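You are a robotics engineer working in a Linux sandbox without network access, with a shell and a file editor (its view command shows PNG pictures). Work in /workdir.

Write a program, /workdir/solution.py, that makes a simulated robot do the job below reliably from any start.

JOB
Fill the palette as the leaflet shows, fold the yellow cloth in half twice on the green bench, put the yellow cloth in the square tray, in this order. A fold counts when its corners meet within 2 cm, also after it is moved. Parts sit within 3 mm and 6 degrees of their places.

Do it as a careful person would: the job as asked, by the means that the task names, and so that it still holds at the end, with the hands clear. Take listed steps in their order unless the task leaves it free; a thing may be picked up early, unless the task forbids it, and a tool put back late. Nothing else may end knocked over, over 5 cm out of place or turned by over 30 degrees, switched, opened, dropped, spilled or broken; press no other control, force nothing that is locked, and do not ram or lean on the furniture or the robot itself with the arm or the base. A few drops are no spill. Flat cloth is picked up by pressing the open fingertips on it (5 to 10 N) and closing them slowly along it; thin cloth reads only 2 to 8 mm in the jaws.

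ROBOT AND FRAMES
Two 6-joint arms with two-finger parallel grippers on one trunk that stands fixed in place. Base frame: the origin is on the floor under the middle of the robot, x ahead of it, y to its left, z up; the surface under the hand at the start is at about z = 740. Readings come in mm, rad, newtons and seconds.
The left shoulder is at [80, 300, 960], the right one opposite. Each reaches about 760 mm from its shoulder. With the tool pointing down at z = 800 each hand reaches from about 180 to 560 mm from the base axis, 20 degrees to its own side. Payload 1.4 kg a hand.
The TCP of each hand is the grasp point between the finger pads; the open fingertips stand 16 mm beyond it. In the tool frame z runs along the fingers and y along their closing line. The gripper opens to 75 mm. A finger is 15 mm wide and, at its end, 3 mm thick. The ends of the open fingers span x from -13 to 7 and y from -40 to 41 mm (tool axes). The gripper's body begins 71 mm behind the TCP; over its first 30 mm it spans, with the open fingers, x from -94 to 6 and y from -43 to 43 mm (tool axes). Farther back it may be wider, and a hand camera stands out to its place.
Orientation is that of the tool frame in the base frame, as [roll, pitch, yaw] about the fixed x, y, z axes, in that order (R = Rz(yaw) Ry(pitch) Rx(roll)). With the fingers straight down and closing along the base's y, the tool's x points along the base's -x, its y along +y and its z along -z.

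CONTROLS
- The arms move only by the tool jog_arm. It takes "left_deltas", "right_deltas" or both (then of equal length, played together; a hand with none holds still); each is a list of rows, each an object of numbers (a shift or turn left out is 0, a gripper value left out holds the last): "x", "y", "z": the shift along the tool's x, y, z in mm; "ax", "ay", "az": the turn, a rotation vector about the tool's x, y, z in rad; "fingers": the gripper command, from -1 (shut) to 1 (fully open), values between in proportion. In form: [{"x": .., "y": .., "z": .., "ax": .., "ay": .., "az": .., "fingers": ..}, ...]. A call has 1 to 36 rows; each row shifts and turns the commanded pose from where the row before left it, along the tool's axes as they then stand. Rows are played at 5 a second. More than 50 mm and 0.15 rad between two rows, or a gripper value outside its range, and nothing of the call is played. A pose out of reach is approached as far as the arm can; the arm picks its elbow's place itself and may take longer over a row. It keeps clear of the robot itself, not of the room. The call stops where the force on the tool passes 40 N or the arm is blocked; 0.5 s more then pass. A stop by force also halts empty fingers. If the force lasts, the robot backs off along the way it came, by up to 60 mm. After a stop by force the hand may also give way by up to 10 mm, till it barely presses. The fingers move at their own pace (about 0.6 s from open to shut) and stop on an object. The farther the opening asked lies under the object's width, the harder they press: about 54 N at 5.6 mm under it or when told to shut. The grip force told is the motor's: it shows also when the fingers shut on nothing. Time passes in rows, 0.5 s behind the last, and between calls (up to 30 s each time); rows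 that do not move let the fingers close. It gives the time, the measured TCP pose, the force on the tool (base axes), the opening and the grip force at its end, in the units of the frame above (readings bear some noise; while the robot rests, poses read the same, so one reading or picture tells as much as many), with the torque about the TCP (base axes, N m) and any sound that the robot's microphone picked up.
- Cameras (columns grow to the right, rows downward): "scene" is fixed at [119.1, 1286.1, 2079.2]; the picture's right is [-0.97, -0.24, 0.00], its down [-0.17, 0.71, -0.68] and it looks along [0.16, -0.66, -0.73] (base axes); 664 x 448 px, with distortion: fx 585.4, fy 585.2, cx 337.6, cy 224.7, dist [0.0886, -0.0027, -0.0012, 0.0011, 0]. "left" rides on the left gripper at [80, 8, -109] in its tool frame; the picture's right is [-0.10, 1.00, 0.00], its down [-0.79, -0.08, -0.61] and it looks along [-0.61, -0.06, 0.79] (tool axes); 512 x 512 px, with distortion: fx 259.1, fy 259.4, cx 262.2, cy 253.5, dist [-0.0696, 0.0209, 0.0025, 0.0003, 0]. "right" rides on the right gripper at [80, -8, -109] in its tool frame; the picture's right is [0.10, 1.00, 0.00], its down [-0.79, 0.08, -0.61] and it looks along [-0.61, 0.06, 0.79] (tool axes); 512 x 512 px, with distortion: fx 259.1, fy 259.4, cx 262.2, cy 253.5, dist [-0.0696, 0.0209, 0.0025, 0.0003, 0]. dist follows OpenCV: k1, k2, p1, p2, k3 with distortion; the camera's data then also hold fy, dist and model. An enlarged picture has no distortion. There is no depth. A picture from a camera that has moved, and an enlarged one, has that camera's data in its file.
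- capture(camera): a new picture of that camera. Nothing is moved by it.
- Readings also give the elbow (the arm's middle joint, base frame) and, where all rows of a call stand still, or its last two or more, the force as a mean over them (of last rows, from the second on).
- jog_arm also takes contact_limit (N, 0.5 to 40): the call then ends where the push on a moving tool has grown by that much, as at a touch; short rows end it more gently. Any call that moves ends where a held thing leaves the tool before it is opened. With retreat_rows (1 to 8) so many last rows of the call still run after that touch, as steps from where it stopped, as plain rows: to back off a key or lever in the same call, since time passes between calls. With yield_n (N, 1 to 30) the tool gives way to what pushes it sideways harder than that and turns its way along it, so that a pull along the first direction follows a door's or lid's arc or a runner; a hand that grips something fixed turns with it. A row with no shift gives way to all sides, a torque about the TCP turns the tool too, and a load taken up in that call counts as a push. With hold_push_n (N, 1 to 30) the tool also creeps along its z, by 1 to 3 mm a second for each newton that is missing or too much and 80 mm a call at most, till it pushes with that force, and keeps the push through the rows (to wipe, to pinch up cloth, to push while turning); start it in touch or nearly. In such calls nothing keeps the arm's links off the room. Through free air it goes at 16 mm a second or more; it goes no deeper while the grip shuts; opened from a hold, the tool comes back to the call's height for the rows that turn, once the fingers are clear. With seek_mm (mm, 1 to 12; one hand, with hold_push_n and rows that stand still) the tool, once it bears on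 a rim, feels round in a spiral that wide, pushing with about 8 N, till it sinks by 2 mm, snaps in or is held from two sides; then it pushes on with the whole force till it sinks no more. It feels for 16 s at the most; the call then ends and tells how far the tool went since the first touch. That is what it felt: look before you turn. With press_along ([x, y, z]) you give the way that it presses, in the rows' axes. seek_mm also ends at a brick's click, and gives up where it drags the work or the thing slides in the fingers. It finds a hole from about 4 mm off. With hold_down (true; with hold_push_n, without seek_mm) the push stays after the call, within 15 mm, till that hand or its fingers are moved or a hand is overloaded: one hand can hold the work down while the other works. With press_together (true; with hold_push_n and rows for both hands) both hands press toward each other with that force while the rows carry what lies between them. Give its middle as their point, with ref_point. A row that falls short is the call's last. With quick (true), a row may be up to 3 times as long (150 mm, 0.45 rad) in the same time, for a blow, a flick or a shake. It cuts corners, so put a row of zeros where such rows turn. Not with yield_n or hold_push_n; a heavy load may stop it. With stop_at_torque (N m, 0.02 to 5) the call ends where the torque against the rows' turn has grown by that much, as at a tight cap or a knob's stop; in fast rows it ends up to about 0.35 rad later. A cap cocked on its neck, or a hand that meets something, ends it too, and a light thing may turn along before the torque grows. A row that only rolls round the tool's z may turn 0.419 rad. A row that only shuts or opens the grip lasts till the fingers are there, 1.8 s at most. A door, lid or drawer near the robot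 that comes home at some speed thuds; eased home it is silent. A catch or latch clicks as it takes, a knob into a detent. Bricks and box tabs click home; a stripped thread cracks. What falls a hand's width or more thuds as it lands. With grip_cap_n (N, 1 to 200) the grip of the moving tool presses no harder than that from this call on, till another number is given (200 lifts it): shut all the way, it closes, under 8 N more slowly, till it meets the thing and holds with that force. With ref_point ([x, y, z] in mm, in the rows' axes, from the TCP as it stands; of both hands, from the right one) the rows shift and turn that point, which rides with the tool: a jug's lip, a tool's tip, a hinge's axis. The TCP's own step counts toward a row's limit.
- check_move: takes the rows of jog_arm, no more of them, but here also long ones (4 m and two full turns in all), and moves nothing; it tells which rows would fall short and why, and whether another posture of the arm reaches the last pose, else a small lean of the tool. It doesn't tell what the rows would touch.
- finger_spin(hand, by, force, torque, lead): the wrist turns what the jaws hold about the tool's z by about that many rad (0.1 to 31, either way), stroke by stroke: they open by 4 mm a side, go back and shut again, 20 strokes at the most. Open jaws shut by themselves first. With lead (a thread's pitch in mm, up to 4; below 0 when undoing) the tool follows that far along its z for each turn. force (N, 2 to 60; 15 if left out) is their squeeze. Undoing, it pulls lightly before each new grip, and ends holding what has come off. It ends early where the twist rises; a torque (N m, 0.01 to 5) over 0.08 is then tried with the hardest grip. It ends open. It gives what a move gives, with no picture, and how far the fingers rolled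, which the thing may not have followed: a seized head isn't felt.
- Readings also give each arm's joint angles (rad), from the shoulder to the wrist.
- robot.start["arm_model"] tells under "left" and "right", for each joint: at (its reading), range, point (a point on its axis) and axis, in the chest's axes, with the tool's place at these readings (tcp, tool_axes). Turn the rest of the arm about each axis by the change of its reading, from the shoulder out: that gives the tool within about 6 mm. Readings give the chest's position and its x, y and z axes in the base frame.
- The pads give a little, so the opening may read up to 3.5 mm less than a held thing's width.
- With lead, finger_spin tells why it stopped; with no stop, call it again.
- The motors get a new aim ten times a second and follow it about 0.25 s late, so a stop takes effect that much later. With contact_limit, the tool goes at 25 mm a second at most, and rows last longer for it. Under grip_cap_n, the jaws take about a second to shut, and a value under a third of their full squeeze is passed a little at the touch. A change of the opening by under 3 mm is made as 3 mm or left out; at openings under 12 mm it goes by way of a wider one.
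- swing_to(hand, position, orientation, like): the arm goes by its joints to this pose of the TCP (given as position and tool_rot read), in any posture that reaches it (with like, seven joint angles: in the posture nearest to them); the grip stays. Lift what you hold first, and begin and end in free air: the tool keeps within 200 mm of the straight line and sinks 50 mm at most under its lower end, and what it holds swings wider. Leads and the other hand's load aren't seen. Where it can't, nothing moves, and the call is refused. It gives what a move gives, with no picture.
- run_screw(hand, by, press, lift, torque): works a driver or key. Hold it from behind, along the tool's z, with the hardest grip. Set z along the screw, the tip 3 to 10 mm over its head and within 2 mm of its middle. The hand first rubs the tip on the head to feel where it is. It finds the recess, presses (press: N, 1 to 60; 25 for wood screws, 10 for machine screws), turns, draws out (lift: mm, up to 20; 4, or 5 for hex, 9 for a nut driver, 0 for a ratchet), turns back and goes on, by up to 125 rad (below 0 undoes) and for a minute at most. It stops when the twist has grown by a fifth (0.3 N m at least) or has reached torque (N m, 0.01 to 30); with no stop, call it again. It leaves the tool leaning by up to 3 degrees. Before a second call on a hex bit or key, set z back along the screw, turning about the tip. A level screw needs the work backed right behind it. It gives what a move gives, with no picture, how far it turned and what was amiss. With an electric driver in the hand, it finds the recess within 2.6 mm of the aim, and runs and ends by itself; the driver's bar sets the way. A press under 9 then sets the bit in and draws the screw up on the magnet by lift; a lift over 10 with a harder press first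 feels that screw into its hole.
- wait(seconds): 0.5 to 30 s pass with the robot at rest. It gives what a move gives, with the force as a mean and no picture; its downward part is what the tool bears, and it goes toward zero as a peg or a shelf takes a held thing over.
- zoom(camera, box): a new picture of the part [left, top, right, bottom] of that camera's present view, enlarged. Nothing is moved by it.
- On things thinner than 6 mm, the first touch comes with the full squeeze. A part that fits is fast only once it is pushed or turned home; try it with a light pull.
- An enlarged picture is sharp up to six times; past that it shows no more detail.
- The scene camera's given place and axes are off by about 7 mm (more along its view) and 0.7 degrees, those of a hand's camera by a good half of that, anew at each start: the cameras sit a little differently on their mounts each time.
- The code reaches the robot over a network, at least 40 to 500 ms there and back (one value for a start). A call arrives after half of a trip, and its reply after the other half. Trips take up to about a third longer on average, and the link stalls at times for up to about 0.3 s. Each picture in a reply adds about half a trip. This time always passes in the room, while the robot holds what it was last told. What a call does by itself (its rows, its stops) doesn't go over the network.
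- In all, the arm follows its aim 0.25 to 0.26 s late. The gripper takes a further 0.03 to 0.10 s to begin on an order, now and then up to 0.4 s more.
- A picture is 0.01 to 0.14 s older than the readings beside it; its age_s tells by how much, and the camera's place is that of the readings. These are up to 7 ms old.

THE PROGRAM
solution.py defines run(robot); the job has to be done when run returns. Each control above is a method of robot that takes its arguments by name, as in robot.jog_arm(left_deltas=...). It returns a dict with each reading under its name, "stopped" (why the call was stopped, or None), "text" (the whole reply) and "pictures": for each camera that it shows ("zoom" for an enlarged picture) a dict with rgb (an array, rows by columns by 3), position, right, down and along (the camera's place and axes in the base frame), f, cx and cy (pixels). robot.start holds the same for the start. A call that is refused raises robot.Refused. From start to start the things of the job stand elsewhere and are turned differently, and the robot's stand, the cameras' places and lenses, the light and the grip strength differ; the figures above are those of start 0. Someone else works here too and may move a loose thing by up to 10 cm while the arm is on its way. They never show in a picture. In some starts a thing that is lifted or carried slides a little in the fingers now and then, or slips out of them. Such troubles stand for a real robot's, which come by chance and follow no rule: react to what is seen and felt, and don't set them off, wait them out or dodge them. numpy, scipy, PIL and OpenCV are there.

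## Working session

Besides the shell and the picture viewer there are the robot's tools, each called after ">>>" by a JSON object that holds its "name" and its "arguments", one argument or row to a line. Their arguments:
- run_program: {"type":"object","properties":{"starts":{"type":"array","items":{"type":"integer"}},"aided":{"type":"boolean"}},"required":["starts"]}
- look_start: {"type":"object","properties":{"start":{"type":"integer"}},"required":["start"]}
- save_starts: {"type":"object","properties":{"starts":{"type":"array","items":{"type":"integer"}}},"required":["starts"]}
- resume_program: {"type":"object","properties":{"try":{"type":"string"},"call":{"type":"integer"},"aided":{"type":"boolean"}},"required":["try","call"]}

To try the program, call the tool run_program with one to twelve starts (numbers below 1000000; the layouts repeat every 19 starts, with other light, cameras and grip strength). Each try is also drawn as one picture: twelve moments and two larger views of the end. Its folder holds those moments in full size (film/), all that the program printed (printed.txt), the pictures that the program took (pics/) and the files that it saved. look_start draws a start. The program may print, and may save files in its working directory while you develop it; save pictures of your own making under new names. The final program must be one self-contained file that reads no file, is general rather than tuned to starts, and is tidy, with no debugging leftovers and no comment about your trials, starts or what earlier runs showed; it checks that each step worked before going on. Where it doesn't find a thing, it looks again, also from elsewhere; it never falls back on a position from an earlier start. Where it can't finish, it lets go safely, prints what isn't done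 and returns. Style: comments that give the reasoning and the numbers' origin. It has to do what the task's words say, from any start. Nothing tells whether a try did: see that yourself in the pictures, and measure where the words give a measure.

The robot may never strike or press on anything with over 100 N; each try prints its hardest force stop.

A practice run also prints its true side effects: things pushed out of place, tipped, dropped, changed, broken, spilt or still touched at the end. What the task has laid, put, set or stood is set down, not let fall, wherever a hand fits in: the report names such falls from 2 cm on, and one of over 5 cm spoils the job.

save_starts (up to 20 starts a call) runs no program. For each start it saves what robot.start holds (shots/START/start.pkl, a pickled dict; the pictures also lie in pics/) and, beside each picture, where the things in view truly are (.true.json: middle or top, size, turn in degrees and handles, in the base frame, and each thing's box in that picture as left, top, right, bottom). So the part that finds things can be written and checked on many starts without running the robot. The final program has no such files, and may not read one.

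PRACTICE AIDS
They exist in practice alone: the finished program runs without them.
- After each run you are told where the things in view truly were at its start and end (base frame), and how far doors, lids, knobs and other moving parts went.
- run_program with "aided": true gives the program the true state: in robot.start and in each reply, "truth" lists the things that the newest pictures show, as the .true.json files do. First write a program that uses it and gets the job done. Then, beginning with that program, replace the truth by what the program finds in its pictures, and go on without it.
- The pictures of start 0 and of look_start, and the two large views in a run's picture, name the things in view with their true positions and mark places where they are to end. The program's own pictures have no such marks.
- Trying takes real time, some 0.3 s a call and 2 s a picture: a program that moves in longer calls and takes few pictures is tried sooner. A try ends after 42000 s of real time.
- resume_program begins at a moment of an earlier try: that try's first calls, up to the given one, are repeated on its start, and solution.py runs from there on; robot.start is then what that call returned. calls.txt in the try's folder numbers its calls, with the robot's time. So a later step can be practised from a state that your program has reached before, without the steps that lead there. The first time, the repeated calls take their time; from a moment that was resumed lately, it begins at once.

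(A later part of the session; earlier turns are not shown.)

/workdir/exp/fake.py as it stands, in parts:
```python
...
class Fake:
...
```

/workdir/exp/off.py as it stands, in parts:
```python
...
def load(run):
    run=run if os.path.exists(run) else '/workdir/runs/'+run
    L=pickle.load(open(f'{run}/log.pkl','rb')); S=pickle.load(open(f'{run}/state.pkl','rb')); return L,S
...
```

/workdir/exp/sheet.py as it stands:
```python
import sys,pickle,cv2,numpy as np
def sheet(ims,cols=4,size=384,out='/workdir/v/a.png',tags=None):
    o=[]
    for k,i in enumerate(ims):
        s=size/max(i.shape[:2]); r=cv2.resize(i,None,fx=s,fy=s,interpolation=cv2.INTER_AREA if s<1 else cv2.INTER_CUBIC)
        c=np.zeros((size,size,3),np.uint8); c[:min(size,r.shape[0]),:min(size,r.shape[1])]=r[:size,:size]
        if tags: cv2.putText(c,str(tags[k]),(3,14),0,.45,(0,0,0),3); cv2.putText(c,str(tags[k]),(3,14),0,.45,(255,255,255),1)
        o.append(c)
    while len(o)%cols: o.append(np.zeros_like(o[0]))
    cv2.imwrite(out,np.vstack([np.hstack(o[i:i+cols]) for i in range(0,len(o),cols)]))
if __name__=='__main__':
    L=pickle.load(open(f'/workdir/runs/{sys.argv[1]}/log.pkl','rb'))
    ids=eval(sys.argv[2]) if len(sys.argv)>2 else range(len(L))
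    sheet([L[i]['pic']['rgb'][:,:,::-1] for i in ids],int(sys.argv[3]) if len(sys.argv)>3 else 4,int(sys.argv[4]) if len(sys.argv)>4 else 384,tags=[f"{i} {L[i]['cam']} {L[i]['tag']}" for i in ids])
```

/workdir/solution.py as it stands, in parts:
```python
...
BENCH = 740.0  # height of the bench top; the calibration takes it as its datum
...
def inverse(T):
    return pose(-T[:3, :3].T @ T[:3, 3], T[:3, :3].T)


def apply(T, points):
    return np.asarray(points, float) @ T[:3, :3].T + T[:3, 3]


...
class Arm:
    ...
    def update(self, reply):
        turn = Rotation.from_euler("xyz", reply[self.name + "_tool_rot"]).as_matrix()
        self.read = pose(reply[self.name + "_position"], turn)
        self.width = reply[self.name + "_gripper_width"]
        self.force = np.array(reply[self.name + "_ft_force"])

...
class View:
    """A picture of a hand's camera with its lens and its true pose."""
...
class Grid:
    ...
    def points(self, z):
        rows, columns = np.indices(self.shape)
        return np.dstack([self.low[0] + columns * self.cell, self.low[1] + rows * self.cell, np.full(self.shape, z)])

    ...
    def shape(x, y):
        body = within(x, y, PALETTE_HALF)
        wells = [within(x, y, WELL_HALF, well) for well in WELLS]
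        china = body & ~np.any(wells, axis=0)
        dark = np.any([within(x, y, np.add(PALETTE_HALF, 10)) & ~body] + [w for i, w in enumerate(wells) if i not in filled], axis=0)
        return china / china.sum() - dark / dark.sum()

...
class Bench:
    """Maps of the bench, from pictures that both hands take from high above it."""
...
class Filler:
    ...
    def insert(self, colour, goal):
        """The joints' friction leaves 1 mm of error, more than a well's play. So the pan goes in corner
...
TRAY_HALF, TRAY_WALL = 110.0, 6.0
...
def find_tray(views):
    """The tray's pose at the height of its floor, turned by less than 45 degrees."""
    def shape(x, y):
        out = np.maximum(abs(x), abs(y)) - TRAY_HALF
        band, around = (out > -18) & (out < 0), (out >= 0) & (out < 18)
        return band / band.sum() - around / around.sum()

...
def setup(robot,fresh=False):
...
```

View /workdir/v/a.png

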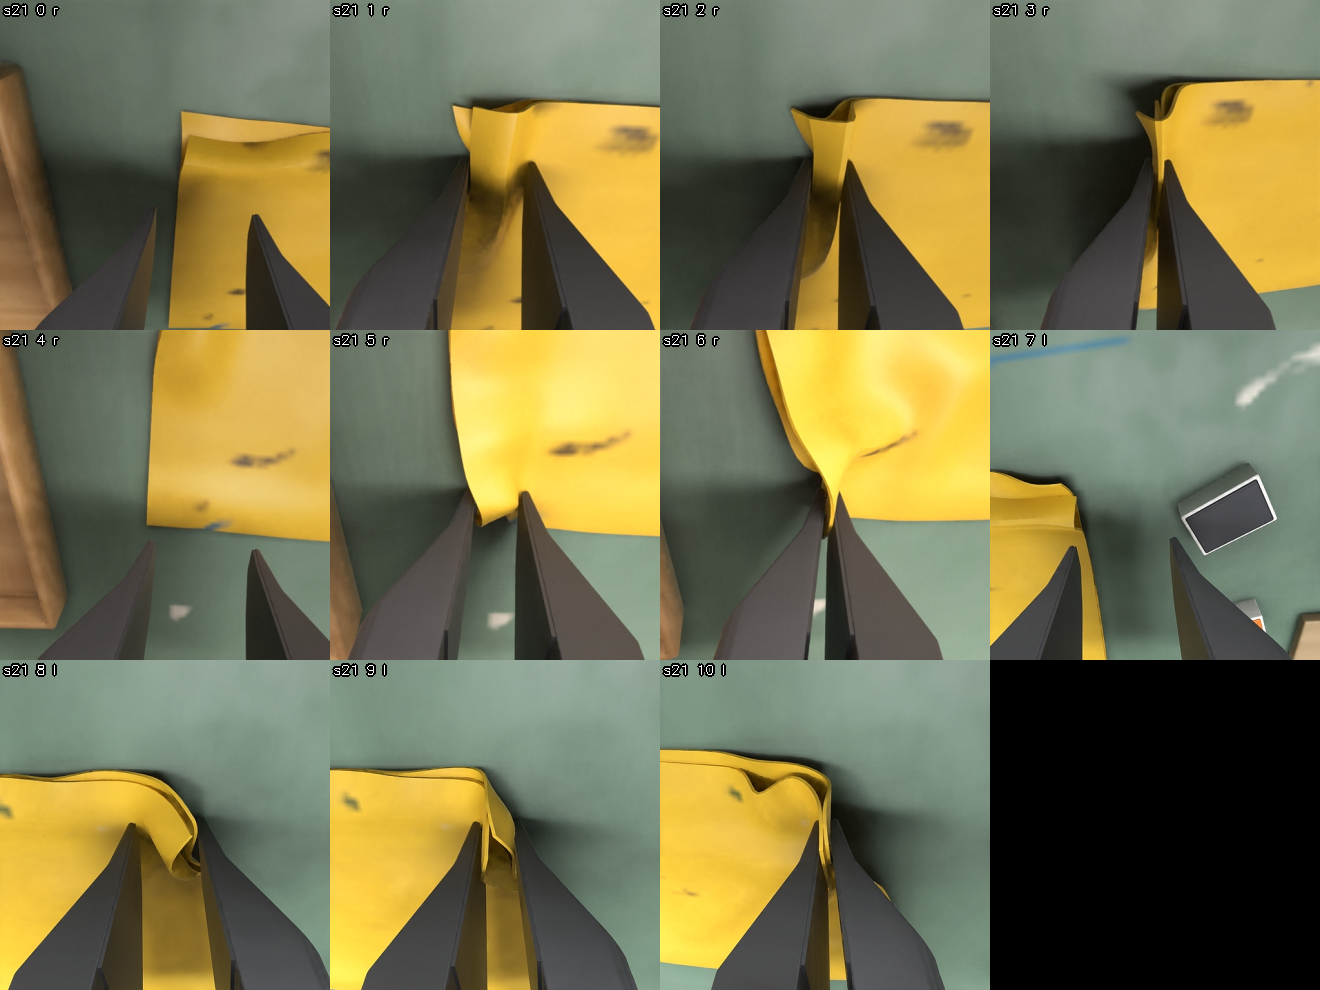

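```bash
cd /workdir
for d in runs/029_*; do echo $d; grep -E "^room|^cleared|^FOLD1|^  over|^   tips|^   hem" $d/notes.txt | cut -c1-260 | tail -9; done | head -120
```

```text
runs/029_start0
room [ 439. -116.  740.] tray [ 301. -294.  745.] 0.13 goal [ 371. -385.  745.] true [305.0, -291.0, 755.0] end -450
room [ 439. -119.  740.] tray [ 370. -390.  745.] 0.0 goal [ 371. -385.  745.] true [374.0, -387.0, 755.0] end -450
cleared 0
   hem [(array([291.8,  28.1, 747. ]), array([-30.2,  -0.9,   6. ])), (array([ 295.2, -261.6,  758.6]), array([-13.8,  14.4,  17.6]))] log 26
   hem [(array([303.4,  26. , 748.6]), array([-31.6,   3. ,   7.6])), (array([ 294.9, -270.5,  750.5]), array([2.9, 6.5, 9.5]))] log 30
   hem [(array([303. ,  24.6, 748.6]), array([-32. ,   1.6,   7.6])), (array([ 294.3, -266.3,  750.5]), array([ 2.3, 10.7,  9.5]))] log 32
  over [[325, 25, 757], [308, -269, 755], [291, -277, 741], [336, 26, 741]] d [ 19  23 294 297 304 306] 0.44 771.0
   tips [array([321.9,   2.9, 754.1]), array([ 314.8, -244.7,  752.6])]
FOLD1 [[302, 24, 760], [297, -270, 745], [291, -277, 741], [337, 25, 741]] d [ 10  40 294 298 302 305] 0.46 767.0
runs/029_start10
room [439.  15. 740.] tray [ 388. -327.  745.] -0.03 goal [ 371. -327.  745.] true [385.0, -322.0, 755.0] end -447
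cleared 3
   hem [(array([305.6, 159.7, 745.7]), array([ 1.6, -3.3, -4.3])), (array([ 304.3, -142.2,  744.1]), array([ 3.3, -1.2,  1.1]))] log 32
   hem [(array([307.2, 159.3, 745.7]), array([ 2.2, -2.7, -5.3])), (array([ 303.5, -142.7,  744.1]), array([1.5, 1.3, 1.1]))] log 34
  over [[317, 159, 751], [316, -144, 755], [293, -147, 744], [302, 161, 748]] d [ 15  26 303 305 307 308] 0.48 771.0
   tips [array([327.7, 136. , 754.8]), array([ 324.6, -120.9,  754.5])]
FOLD1 [[310, 162, 746], [309, -147, 748], [292, -147, 743], [301, 162, 749]] d [  9  18 309 309 309 310] 0.49 762.0
  over [[305, 120, 744], [313, 149, 764], [343, 42, 762], [295, 122, 747]] d [ 11  36  37  89  94 111] 0.25 780.0
   tips [array([337.2, 147.3, 756.9]), array([428.4, 133.7, 759. ])]
runs/029_start13
room [439.  50. 740.] tray [ 364. -288.  745.] 0.0 goal [ 371. -283.  745.] true [363.0, -285.0, 755.0] end -348
cleared 0
   hem [(array([310.6, 208.4, 754.4]), array([ 1.6, -0.6,  2.4])), (array([ 308.3, -101.3,  747.7]), array([ 3.3, -3.3,  2.7]))] log 36
   hem [(array([310.1, 208.8, 754.4]), array([ 1.1, -0.2,  2.4])), (array([307.3, -99.7, 747.7]), array([ 2.3, -1.7,  2.7]))] log 38
  over [[324, 199, 773], [322, -95, 754], [305, -99, 745], [309, 209, 753]] d [ 20  27 295 300 304 308] 0.47 773.0
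   tips [array([330.4, 182.6, 753.3]), array([328.6, -74.2, 754.2])]
FOLD1 [[313, 211, 765], [306, -91, 746], [305, -100, 746], [306, 211, 750]] d [  9  17 302 303 311 312] 0.5 765.0
  over [[314, 185, 742], [306, 218, 781], [310, 191, 763], [309, 182, 741]] d [ 6 22 24 33 52 54] 0.25 784.0
   tips [array([338.1, 198.7, 759.1]), array([421.5, 183.3, 758.8])]
runs/029_start14
room [439.  50. 740.] tray [ 352. -210.  745.] 0.16 goal [ 371. -286.  745.] true [352.0, -205.0, 755.0] end -351
room [439.  50. 740.] tray [ 370. -288.  745.] 0.0 goal [ 371. -283.  745.] true [369.0, -285.0, 755.0] end -348
cleared 0
   hem [(array([305.6, 200.2, 757.5]), array([2.6, 0.2, 2.5])), (array([ 294.8, -108.8,  743.4]), array([ 1.8, -2.8,  2.4]))] log 26
   hem [(array([307.2, 202. , 757.5]), array([4.2, 2. , 2.5])), (array([ 293.6, -108.8,  743.4]), array([ 0.6, -0.8,  2.4]))] log 28
  over [[325, 181, 774], [307, -107, 752], [284, -111, 741], [303, 199, 755]] d [ 26  34 289 297 306 311] 0.51 774.0
   tips [array([326.7, 175.3, 753.5]), array([314.5, -84.3, 752.9])]
FOLD1 [[310, 196, 758], [295, -102, 748], [285, -110, 741], [299, 199, 753]] d [ 12  15 299 301 307 310] 0.51 760.0
runs/029_start16
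cleared 2
   hem [(array([309.8, 138.8, 753. ]), array([-1.2, -2.2, -0. ])), (array([ 302.3, -143.4,  741.3]), array([0.3, 1.6, 0.3]))] log 38
   hem [(array([314.4, 152.6, 745.2]), array([-0.6, -1.4,  4.2])), (array([ 308.3, -143.4,  741.3]), array([0.3, 1.6, 0.3]))] log 42
   hem [(array([314.8, 153.2, 745.2]), array([-0.2, -0.8,  4.2])), (array([ 307.5, -143.2,  741.5]), array([-0.5,  1.8,  0.5]))] log 44
  over [[328, 155, 749], [325, -146, 752], [304, -146, 741], [310, 157, 744]] d [ 19  24 301 302 303 303] 0.5 769.0
   tips [array([334.6, 128.8, 754.5]), array([ 329.1, -120.4,  754.4])]
FOLD1 [[325, 160, 748], [313, -146, 745], [304, -146, 741], [310, 161, 742]] d [ 10  16 306 307 307 307] 0.5 762.0
  over [[311, 118, 747], [356, 183, 787], [254, -23, 745], [294, 124, 742]] d [ 19  89  97 152 152 234] 0.28 787.0
   tips [array([368.5, 145.8, 759.2])]
runs/029_start17
room [439.  15. 740.] tray [ 355. -252.  745.] 0.18 goal [ 371. -324.  745.] true [351.0, -249.0, 755.0] end -399
room [439.  15. 740.] tray [ 370. -327.  745.] 0.0 goal [ 371. -327.  745.] true [367.0, -324.0, 755.0] end -399
cleared 0
runs/029_start2
room [439.  15. 740.] tray [ 328. -216.  745.] 0.08 goal [ 371. -324.  745.] true [325.0, -214.0, 755.0] end -399
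room [439.  15. 740.] tray [ 370. -327.  745.] 0.0 goal [ 371. -327.  745.] true [367.0, -325.0, 755.0] end -399
cleared 0
   hem [(array([315.6, 162.4, 751.4]), array([-0.4, -1.6,  1.4])), (array([ 280.4, -135.7,  739.9]), array([ 2.4, -0.7, -1.1]))] log 26
   hem [(array([313.6, 161.3, 751.4]), array([-1.4, -2.7,  1.4])), (array([ 278.7, -137.1,  741.5]), array([2.7, 0.9, 0.5]))] log 28
  over [[336, 165, 759], [292, -136, 752], [271, -140, 741], [306, 166, 751]] d [ 24  31 302 304 308 312] 0.5 768.0
   tips [array([331.1, 136.2, 755.1]), array([ 301.7, -115.9,  753.2])]
FOLD1 [[320, 166, 743], [289, -135, 747], [269, -139, 741], [306, 167, 751]] d [ 16  21 303 303 308 309] 0.5 765.0
runs/029_start21
room [439.  15. 740.] tray [ 370. -330.  745.] 0.0 goal [ 371. -330.  745.] true [367.0, -328.0, 755.0] end -396
cleared 0
   hem [(array([286.8, 157.4, 755.4]), array([-0.2, -2.6, -0.6])), (array([ 283.9, -143.4,  740.1]), array([ 0.9, -0.4, -0.9]))] log 26
   hem [(array([287.1, 156.7, 755.4]), array([ 0.1, -2.3, -0.6])), (array([ 283.1, -144.5,  741.5]), array([1.1, 0.5, 0.5]))] log 28
  over [[309, 165, 750], [296, -143, 754], [274, -149, 741], [287, 158, 757]] d [ 24  26 301 308 308 316] 0.51 769.0
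   tips [array([306.8, 134.7, 752.8]), array([ 303.6, -122.1,  755. ])]
FOLD1 [[293, 165, 750], [282, -145, 746], [273, -149, 741], [285, 160, 755]] d [ 11  11 305 310 310 315] 0.51 762.0
  over [[273, 122, 750], [321, 172, 787], [279, 91, 765], [268, 127, 752]] d [ 7 35 40 78 79 94] 0.28 799.0
   tips [array([331.6, 151.7, 758.8])]
runs/029_start28
room [439.  15. 740.] tray [ 373. -318.  745.] -0.03 goal [ 371. -324.  745.] true [371.0, -317.0, 755.0] end -402
cleared 1
   hem [(array([308.4, 154.9, 758.5]), array([ 4.4,  2.9, -0.5])), (array([ 293.6, -151.3,  741.1]), array([0.6, 0.7, 0.1]))] log 26
   hem [(array([309.8, 154.1, 758.5]), array([ 5.8,  7.1, -0.5])), (array([ 290.3, -155.9,  741.5]), array([-0.7,  1.1,  0.5]))] log 28
  over [[331, 150, 757], [303, -156, 751], [278, -161, 741], [306, 145, 759]] d [ 26  27 301 307 308 316] 0.5 768.0
   tips [array([328.9, 129.4, 753.7]), array([ 311.3, -134.4,  753.7])]
FOLD1 [[315, 148, 763], [290, -153, 746], [278, -161, 741], [306, 147, 757]] d [ 11  15 301 303 310 312] 0.51 763.0
  over [[293, 113, 755], [323, 114, 764], [232, -1, 749], [286, 109, 750]] d [  9  31  40 123 129 147] 0.32 780.0
   tips [array([359.2, 139.9, 758.3])]
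runs/029_start3
room [439.  15. 740.] tray [ 328. -219.  745.] -0.05 goal [ 371. -324.  745.] true [329.0, -214.0, 755.0] end -399
room [439.  15. 740.] tray [ 367. -327.  745.] 0.0 goal [ 371. -327.  745.] true [368.0, -324.0, 755.0] end -399
cleared 0
runs/029_start7
room [439. -56. 740.] tray [ 304. -231.  745.] 0.16 goal [ 371. -388.  745.] true [301.0, -227.0, 755.0] end -453
room [439. -56. 740.] tray [ 373. -393.  745.] 0.0 goal [ 371. -385.  745.] true [367.0, -386.0, 755.0] end -450
cleared 0
   hem [(array([318.2,  94. , 755. ]), array([ 3.2,  2. , -3. ])), (array([ 297.6, -215. ,  749.2]), array([ 3.6, -6. ,  3.2]))] log 38
   hem [(array([319.5,  96.1, 755. ]), array([ 4.5,  4.1, -3. ])), (array([ 296.6, -215.2,  749.2]), array([ 2.6, -5.2,  3.2]))] log 40
  over [[347, 90, 761], [308, -209, 752], [289, -210, 745], [320, 93, 759]] d [ 20  27 302 302 305 306] 0.5 771.0
   tips [array([337.4,  68. , 753.4]), array([ 318.7, -190.3,  753.4])]
FOLD1 [[321, 89, 760], [301, -211, 744], [288, -210, 746], [312, 96, 755]] d [ 12  13 301 301 307 307] 0.51 760.0
runs/029_start9
cleared 1
   hem [(array([286.4, 162.7, 760.1]), array([2.4, 3.7, 3.1])), (array([ 273.9, -145.9,  741.6]), array([0.9, 0.1, 0.6]))] log 26
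   hem [(array([288.6, 164.6, 760.1]), array([4.6, 6.6, 2.1])), (array([ 272.2, -147.3,  741.6]), array([0.2, 0.7, 0.6]))] log 28
  over [[299, 162, 756], [286, -145, 752], [264, -150, 741], [289, 157, 758]] d [ 11  25 302 307 308 314] 0.5 769.0
   tips [array([307.2, 136.9, 753.6]), array([ 293. , -122.7,  754.1])]
FOLD1 [[287, 161, 756], [275, -143, 745], [264, -150, 741], [284, 161, 754]] d [  4  14 304 304 312 312] 0.5 760.0
  over [[274, 140, 743], [299, 138, 775], [297, 123, 761], [274, 143, 741]] d [ 4 21 34 36 41 42] 0.23 775.0
   tips [array([309. , 115.4, 757.4]), array([407. ,  94.7, 756.1])]
   tips [ 371.9 -379.3  768.1] tray [ 373. -321.  745.] [375.0, -318.0, 755.0] w 9.6
```

```bash
cd /workdir; cat > exp/t6.py <<'E'
import sys,os,re; sys.path.insert(0,'/workdir/exp'); from fake import *
from sheet import sheet
ims=[]
for arg in sys.argv[1:]:
    run_,n,i0=arg.split(':'); n=int(n); i0=int(i0)
    os.makedirs(f'/tmp/f/099_start{n}',exist_ok=True); os.chdir(f'/tmp/f/099_start{n}')
    G={}; exec(compile(open('/workdir/solution.py').read(),'solution.py','exec'),G); globals().update({k:v for k,v in G.items() if k not in('G','n')})
    fk=Fake(n,G); rig,pal=setup(fk)
    L=pickle.load(open(f'/workdir/runs/{run_}_start{n}/log.pkl','rb'))
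    def mk(l):
        a=getattr(rig,l['cam']); r,w=a.read,a.width; a.read=l['read']; a.width=l['width']; v=View(l['pic'],a); a.read,a.width=r,w; return v
    B=Bench([mk(l) for l in L[i0:i0+6]],pal); tray=find_tray(B.views); points=B.grid.points(BENCH)
    off=np.abs(apply(inverse(tray),points)[...,:2]).max(2)>TRAY_HALF+25
    wood=ndimage.binary_opening(B.wood&off&(B.to_cloth>12),iterations=4)
    im=np.zeros(B.grid.shape+(3,),'u1'); im[B.bare]=(60,110,60); im[B.small]=(120,120,120); im[B.cloth]=(0,220,240); im[B.large]=(0,0,200); im[B.palette]=255; im[wood]=(200,100,0)
    for k,t in L[i0]['truth'].items():
        if 'paint' in k: c=((np.array(t['centre'][:2])-B.grid.low[:2])/3).astype(int); cv2.circle(im,(int(c[0]),int(c[1])),3,(255,0,255),-1)
    ims.append(cv2.copyMakeBorder(im,0,0,0,im.shape[0]-im.shape[1],0))
os.chdir('/workdir'); sheet(ims,4,440)
E
python3 exp/t6.py 029:0:0 029:7:0 029:13:0 029:2:0; python3 - <<'E'
import pickle,numpy as np
L=pickle.load(open('/workdir/exp/lay.pkl','rb'))
for n in range(19):
    t=L[n]; o=[]
    for k,h in (('china palette',(100,60)),('pan board',(120,70))):
        p=t[k]; a=np.radians(p['yaw']); R=np.array([[np.cos(a),-np.sin(a)],[np.sin(a),np.cos(a)]]); C=np.array(p['centre'][:2])+np.array([[x*h[0],y*h[1]] for x in(-1,1) for y in(-1,1)])@R.T
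        o.append((int(C[:,0].min()),int(C[:,0].max()),int(C[:,1].min())))
    print(n,o)
E
```

```text
0 [(188, 319, 220), (345, 485, 210)]
1 [(245, 365, 270), (395, 535, 260)]
2 [(239, 376, 270), (395, 535, 260)]
3 [(247, 370, 254), (395, 535, 260)]
4 [(184, 327, 136), (345, 485, 160)]
5 [(189, 316, 235), (345, 485, 260)]
6 [(236, 379, 212), (395, 535, 260)]
7 [(195, 315, 220), (340, 485, 212)]
8 [(195, 315, 170), (345, 485, 160)]
9 [(294, 414, 239), (445, 585, 260)]
10 [(300, 420, 218), (445, 585, 210)]
11 [(195, 315, 220), (345, 485, 210)]
12 [(195, 315, 170), (345, 485, 160)]
13 [(195, 315, 320), (345, 485, 310)]
14 [(245, 365, 258), (395, 535, 310)]
15 [(190, 317, 271), (345, 485, 260)]
16 [(293, 416, 207), (435, 596, 211)]
17 [(247, 370, 257), (395, 535, 260)]
18 [(281, 428, 148), (445, 585, 210)]
```

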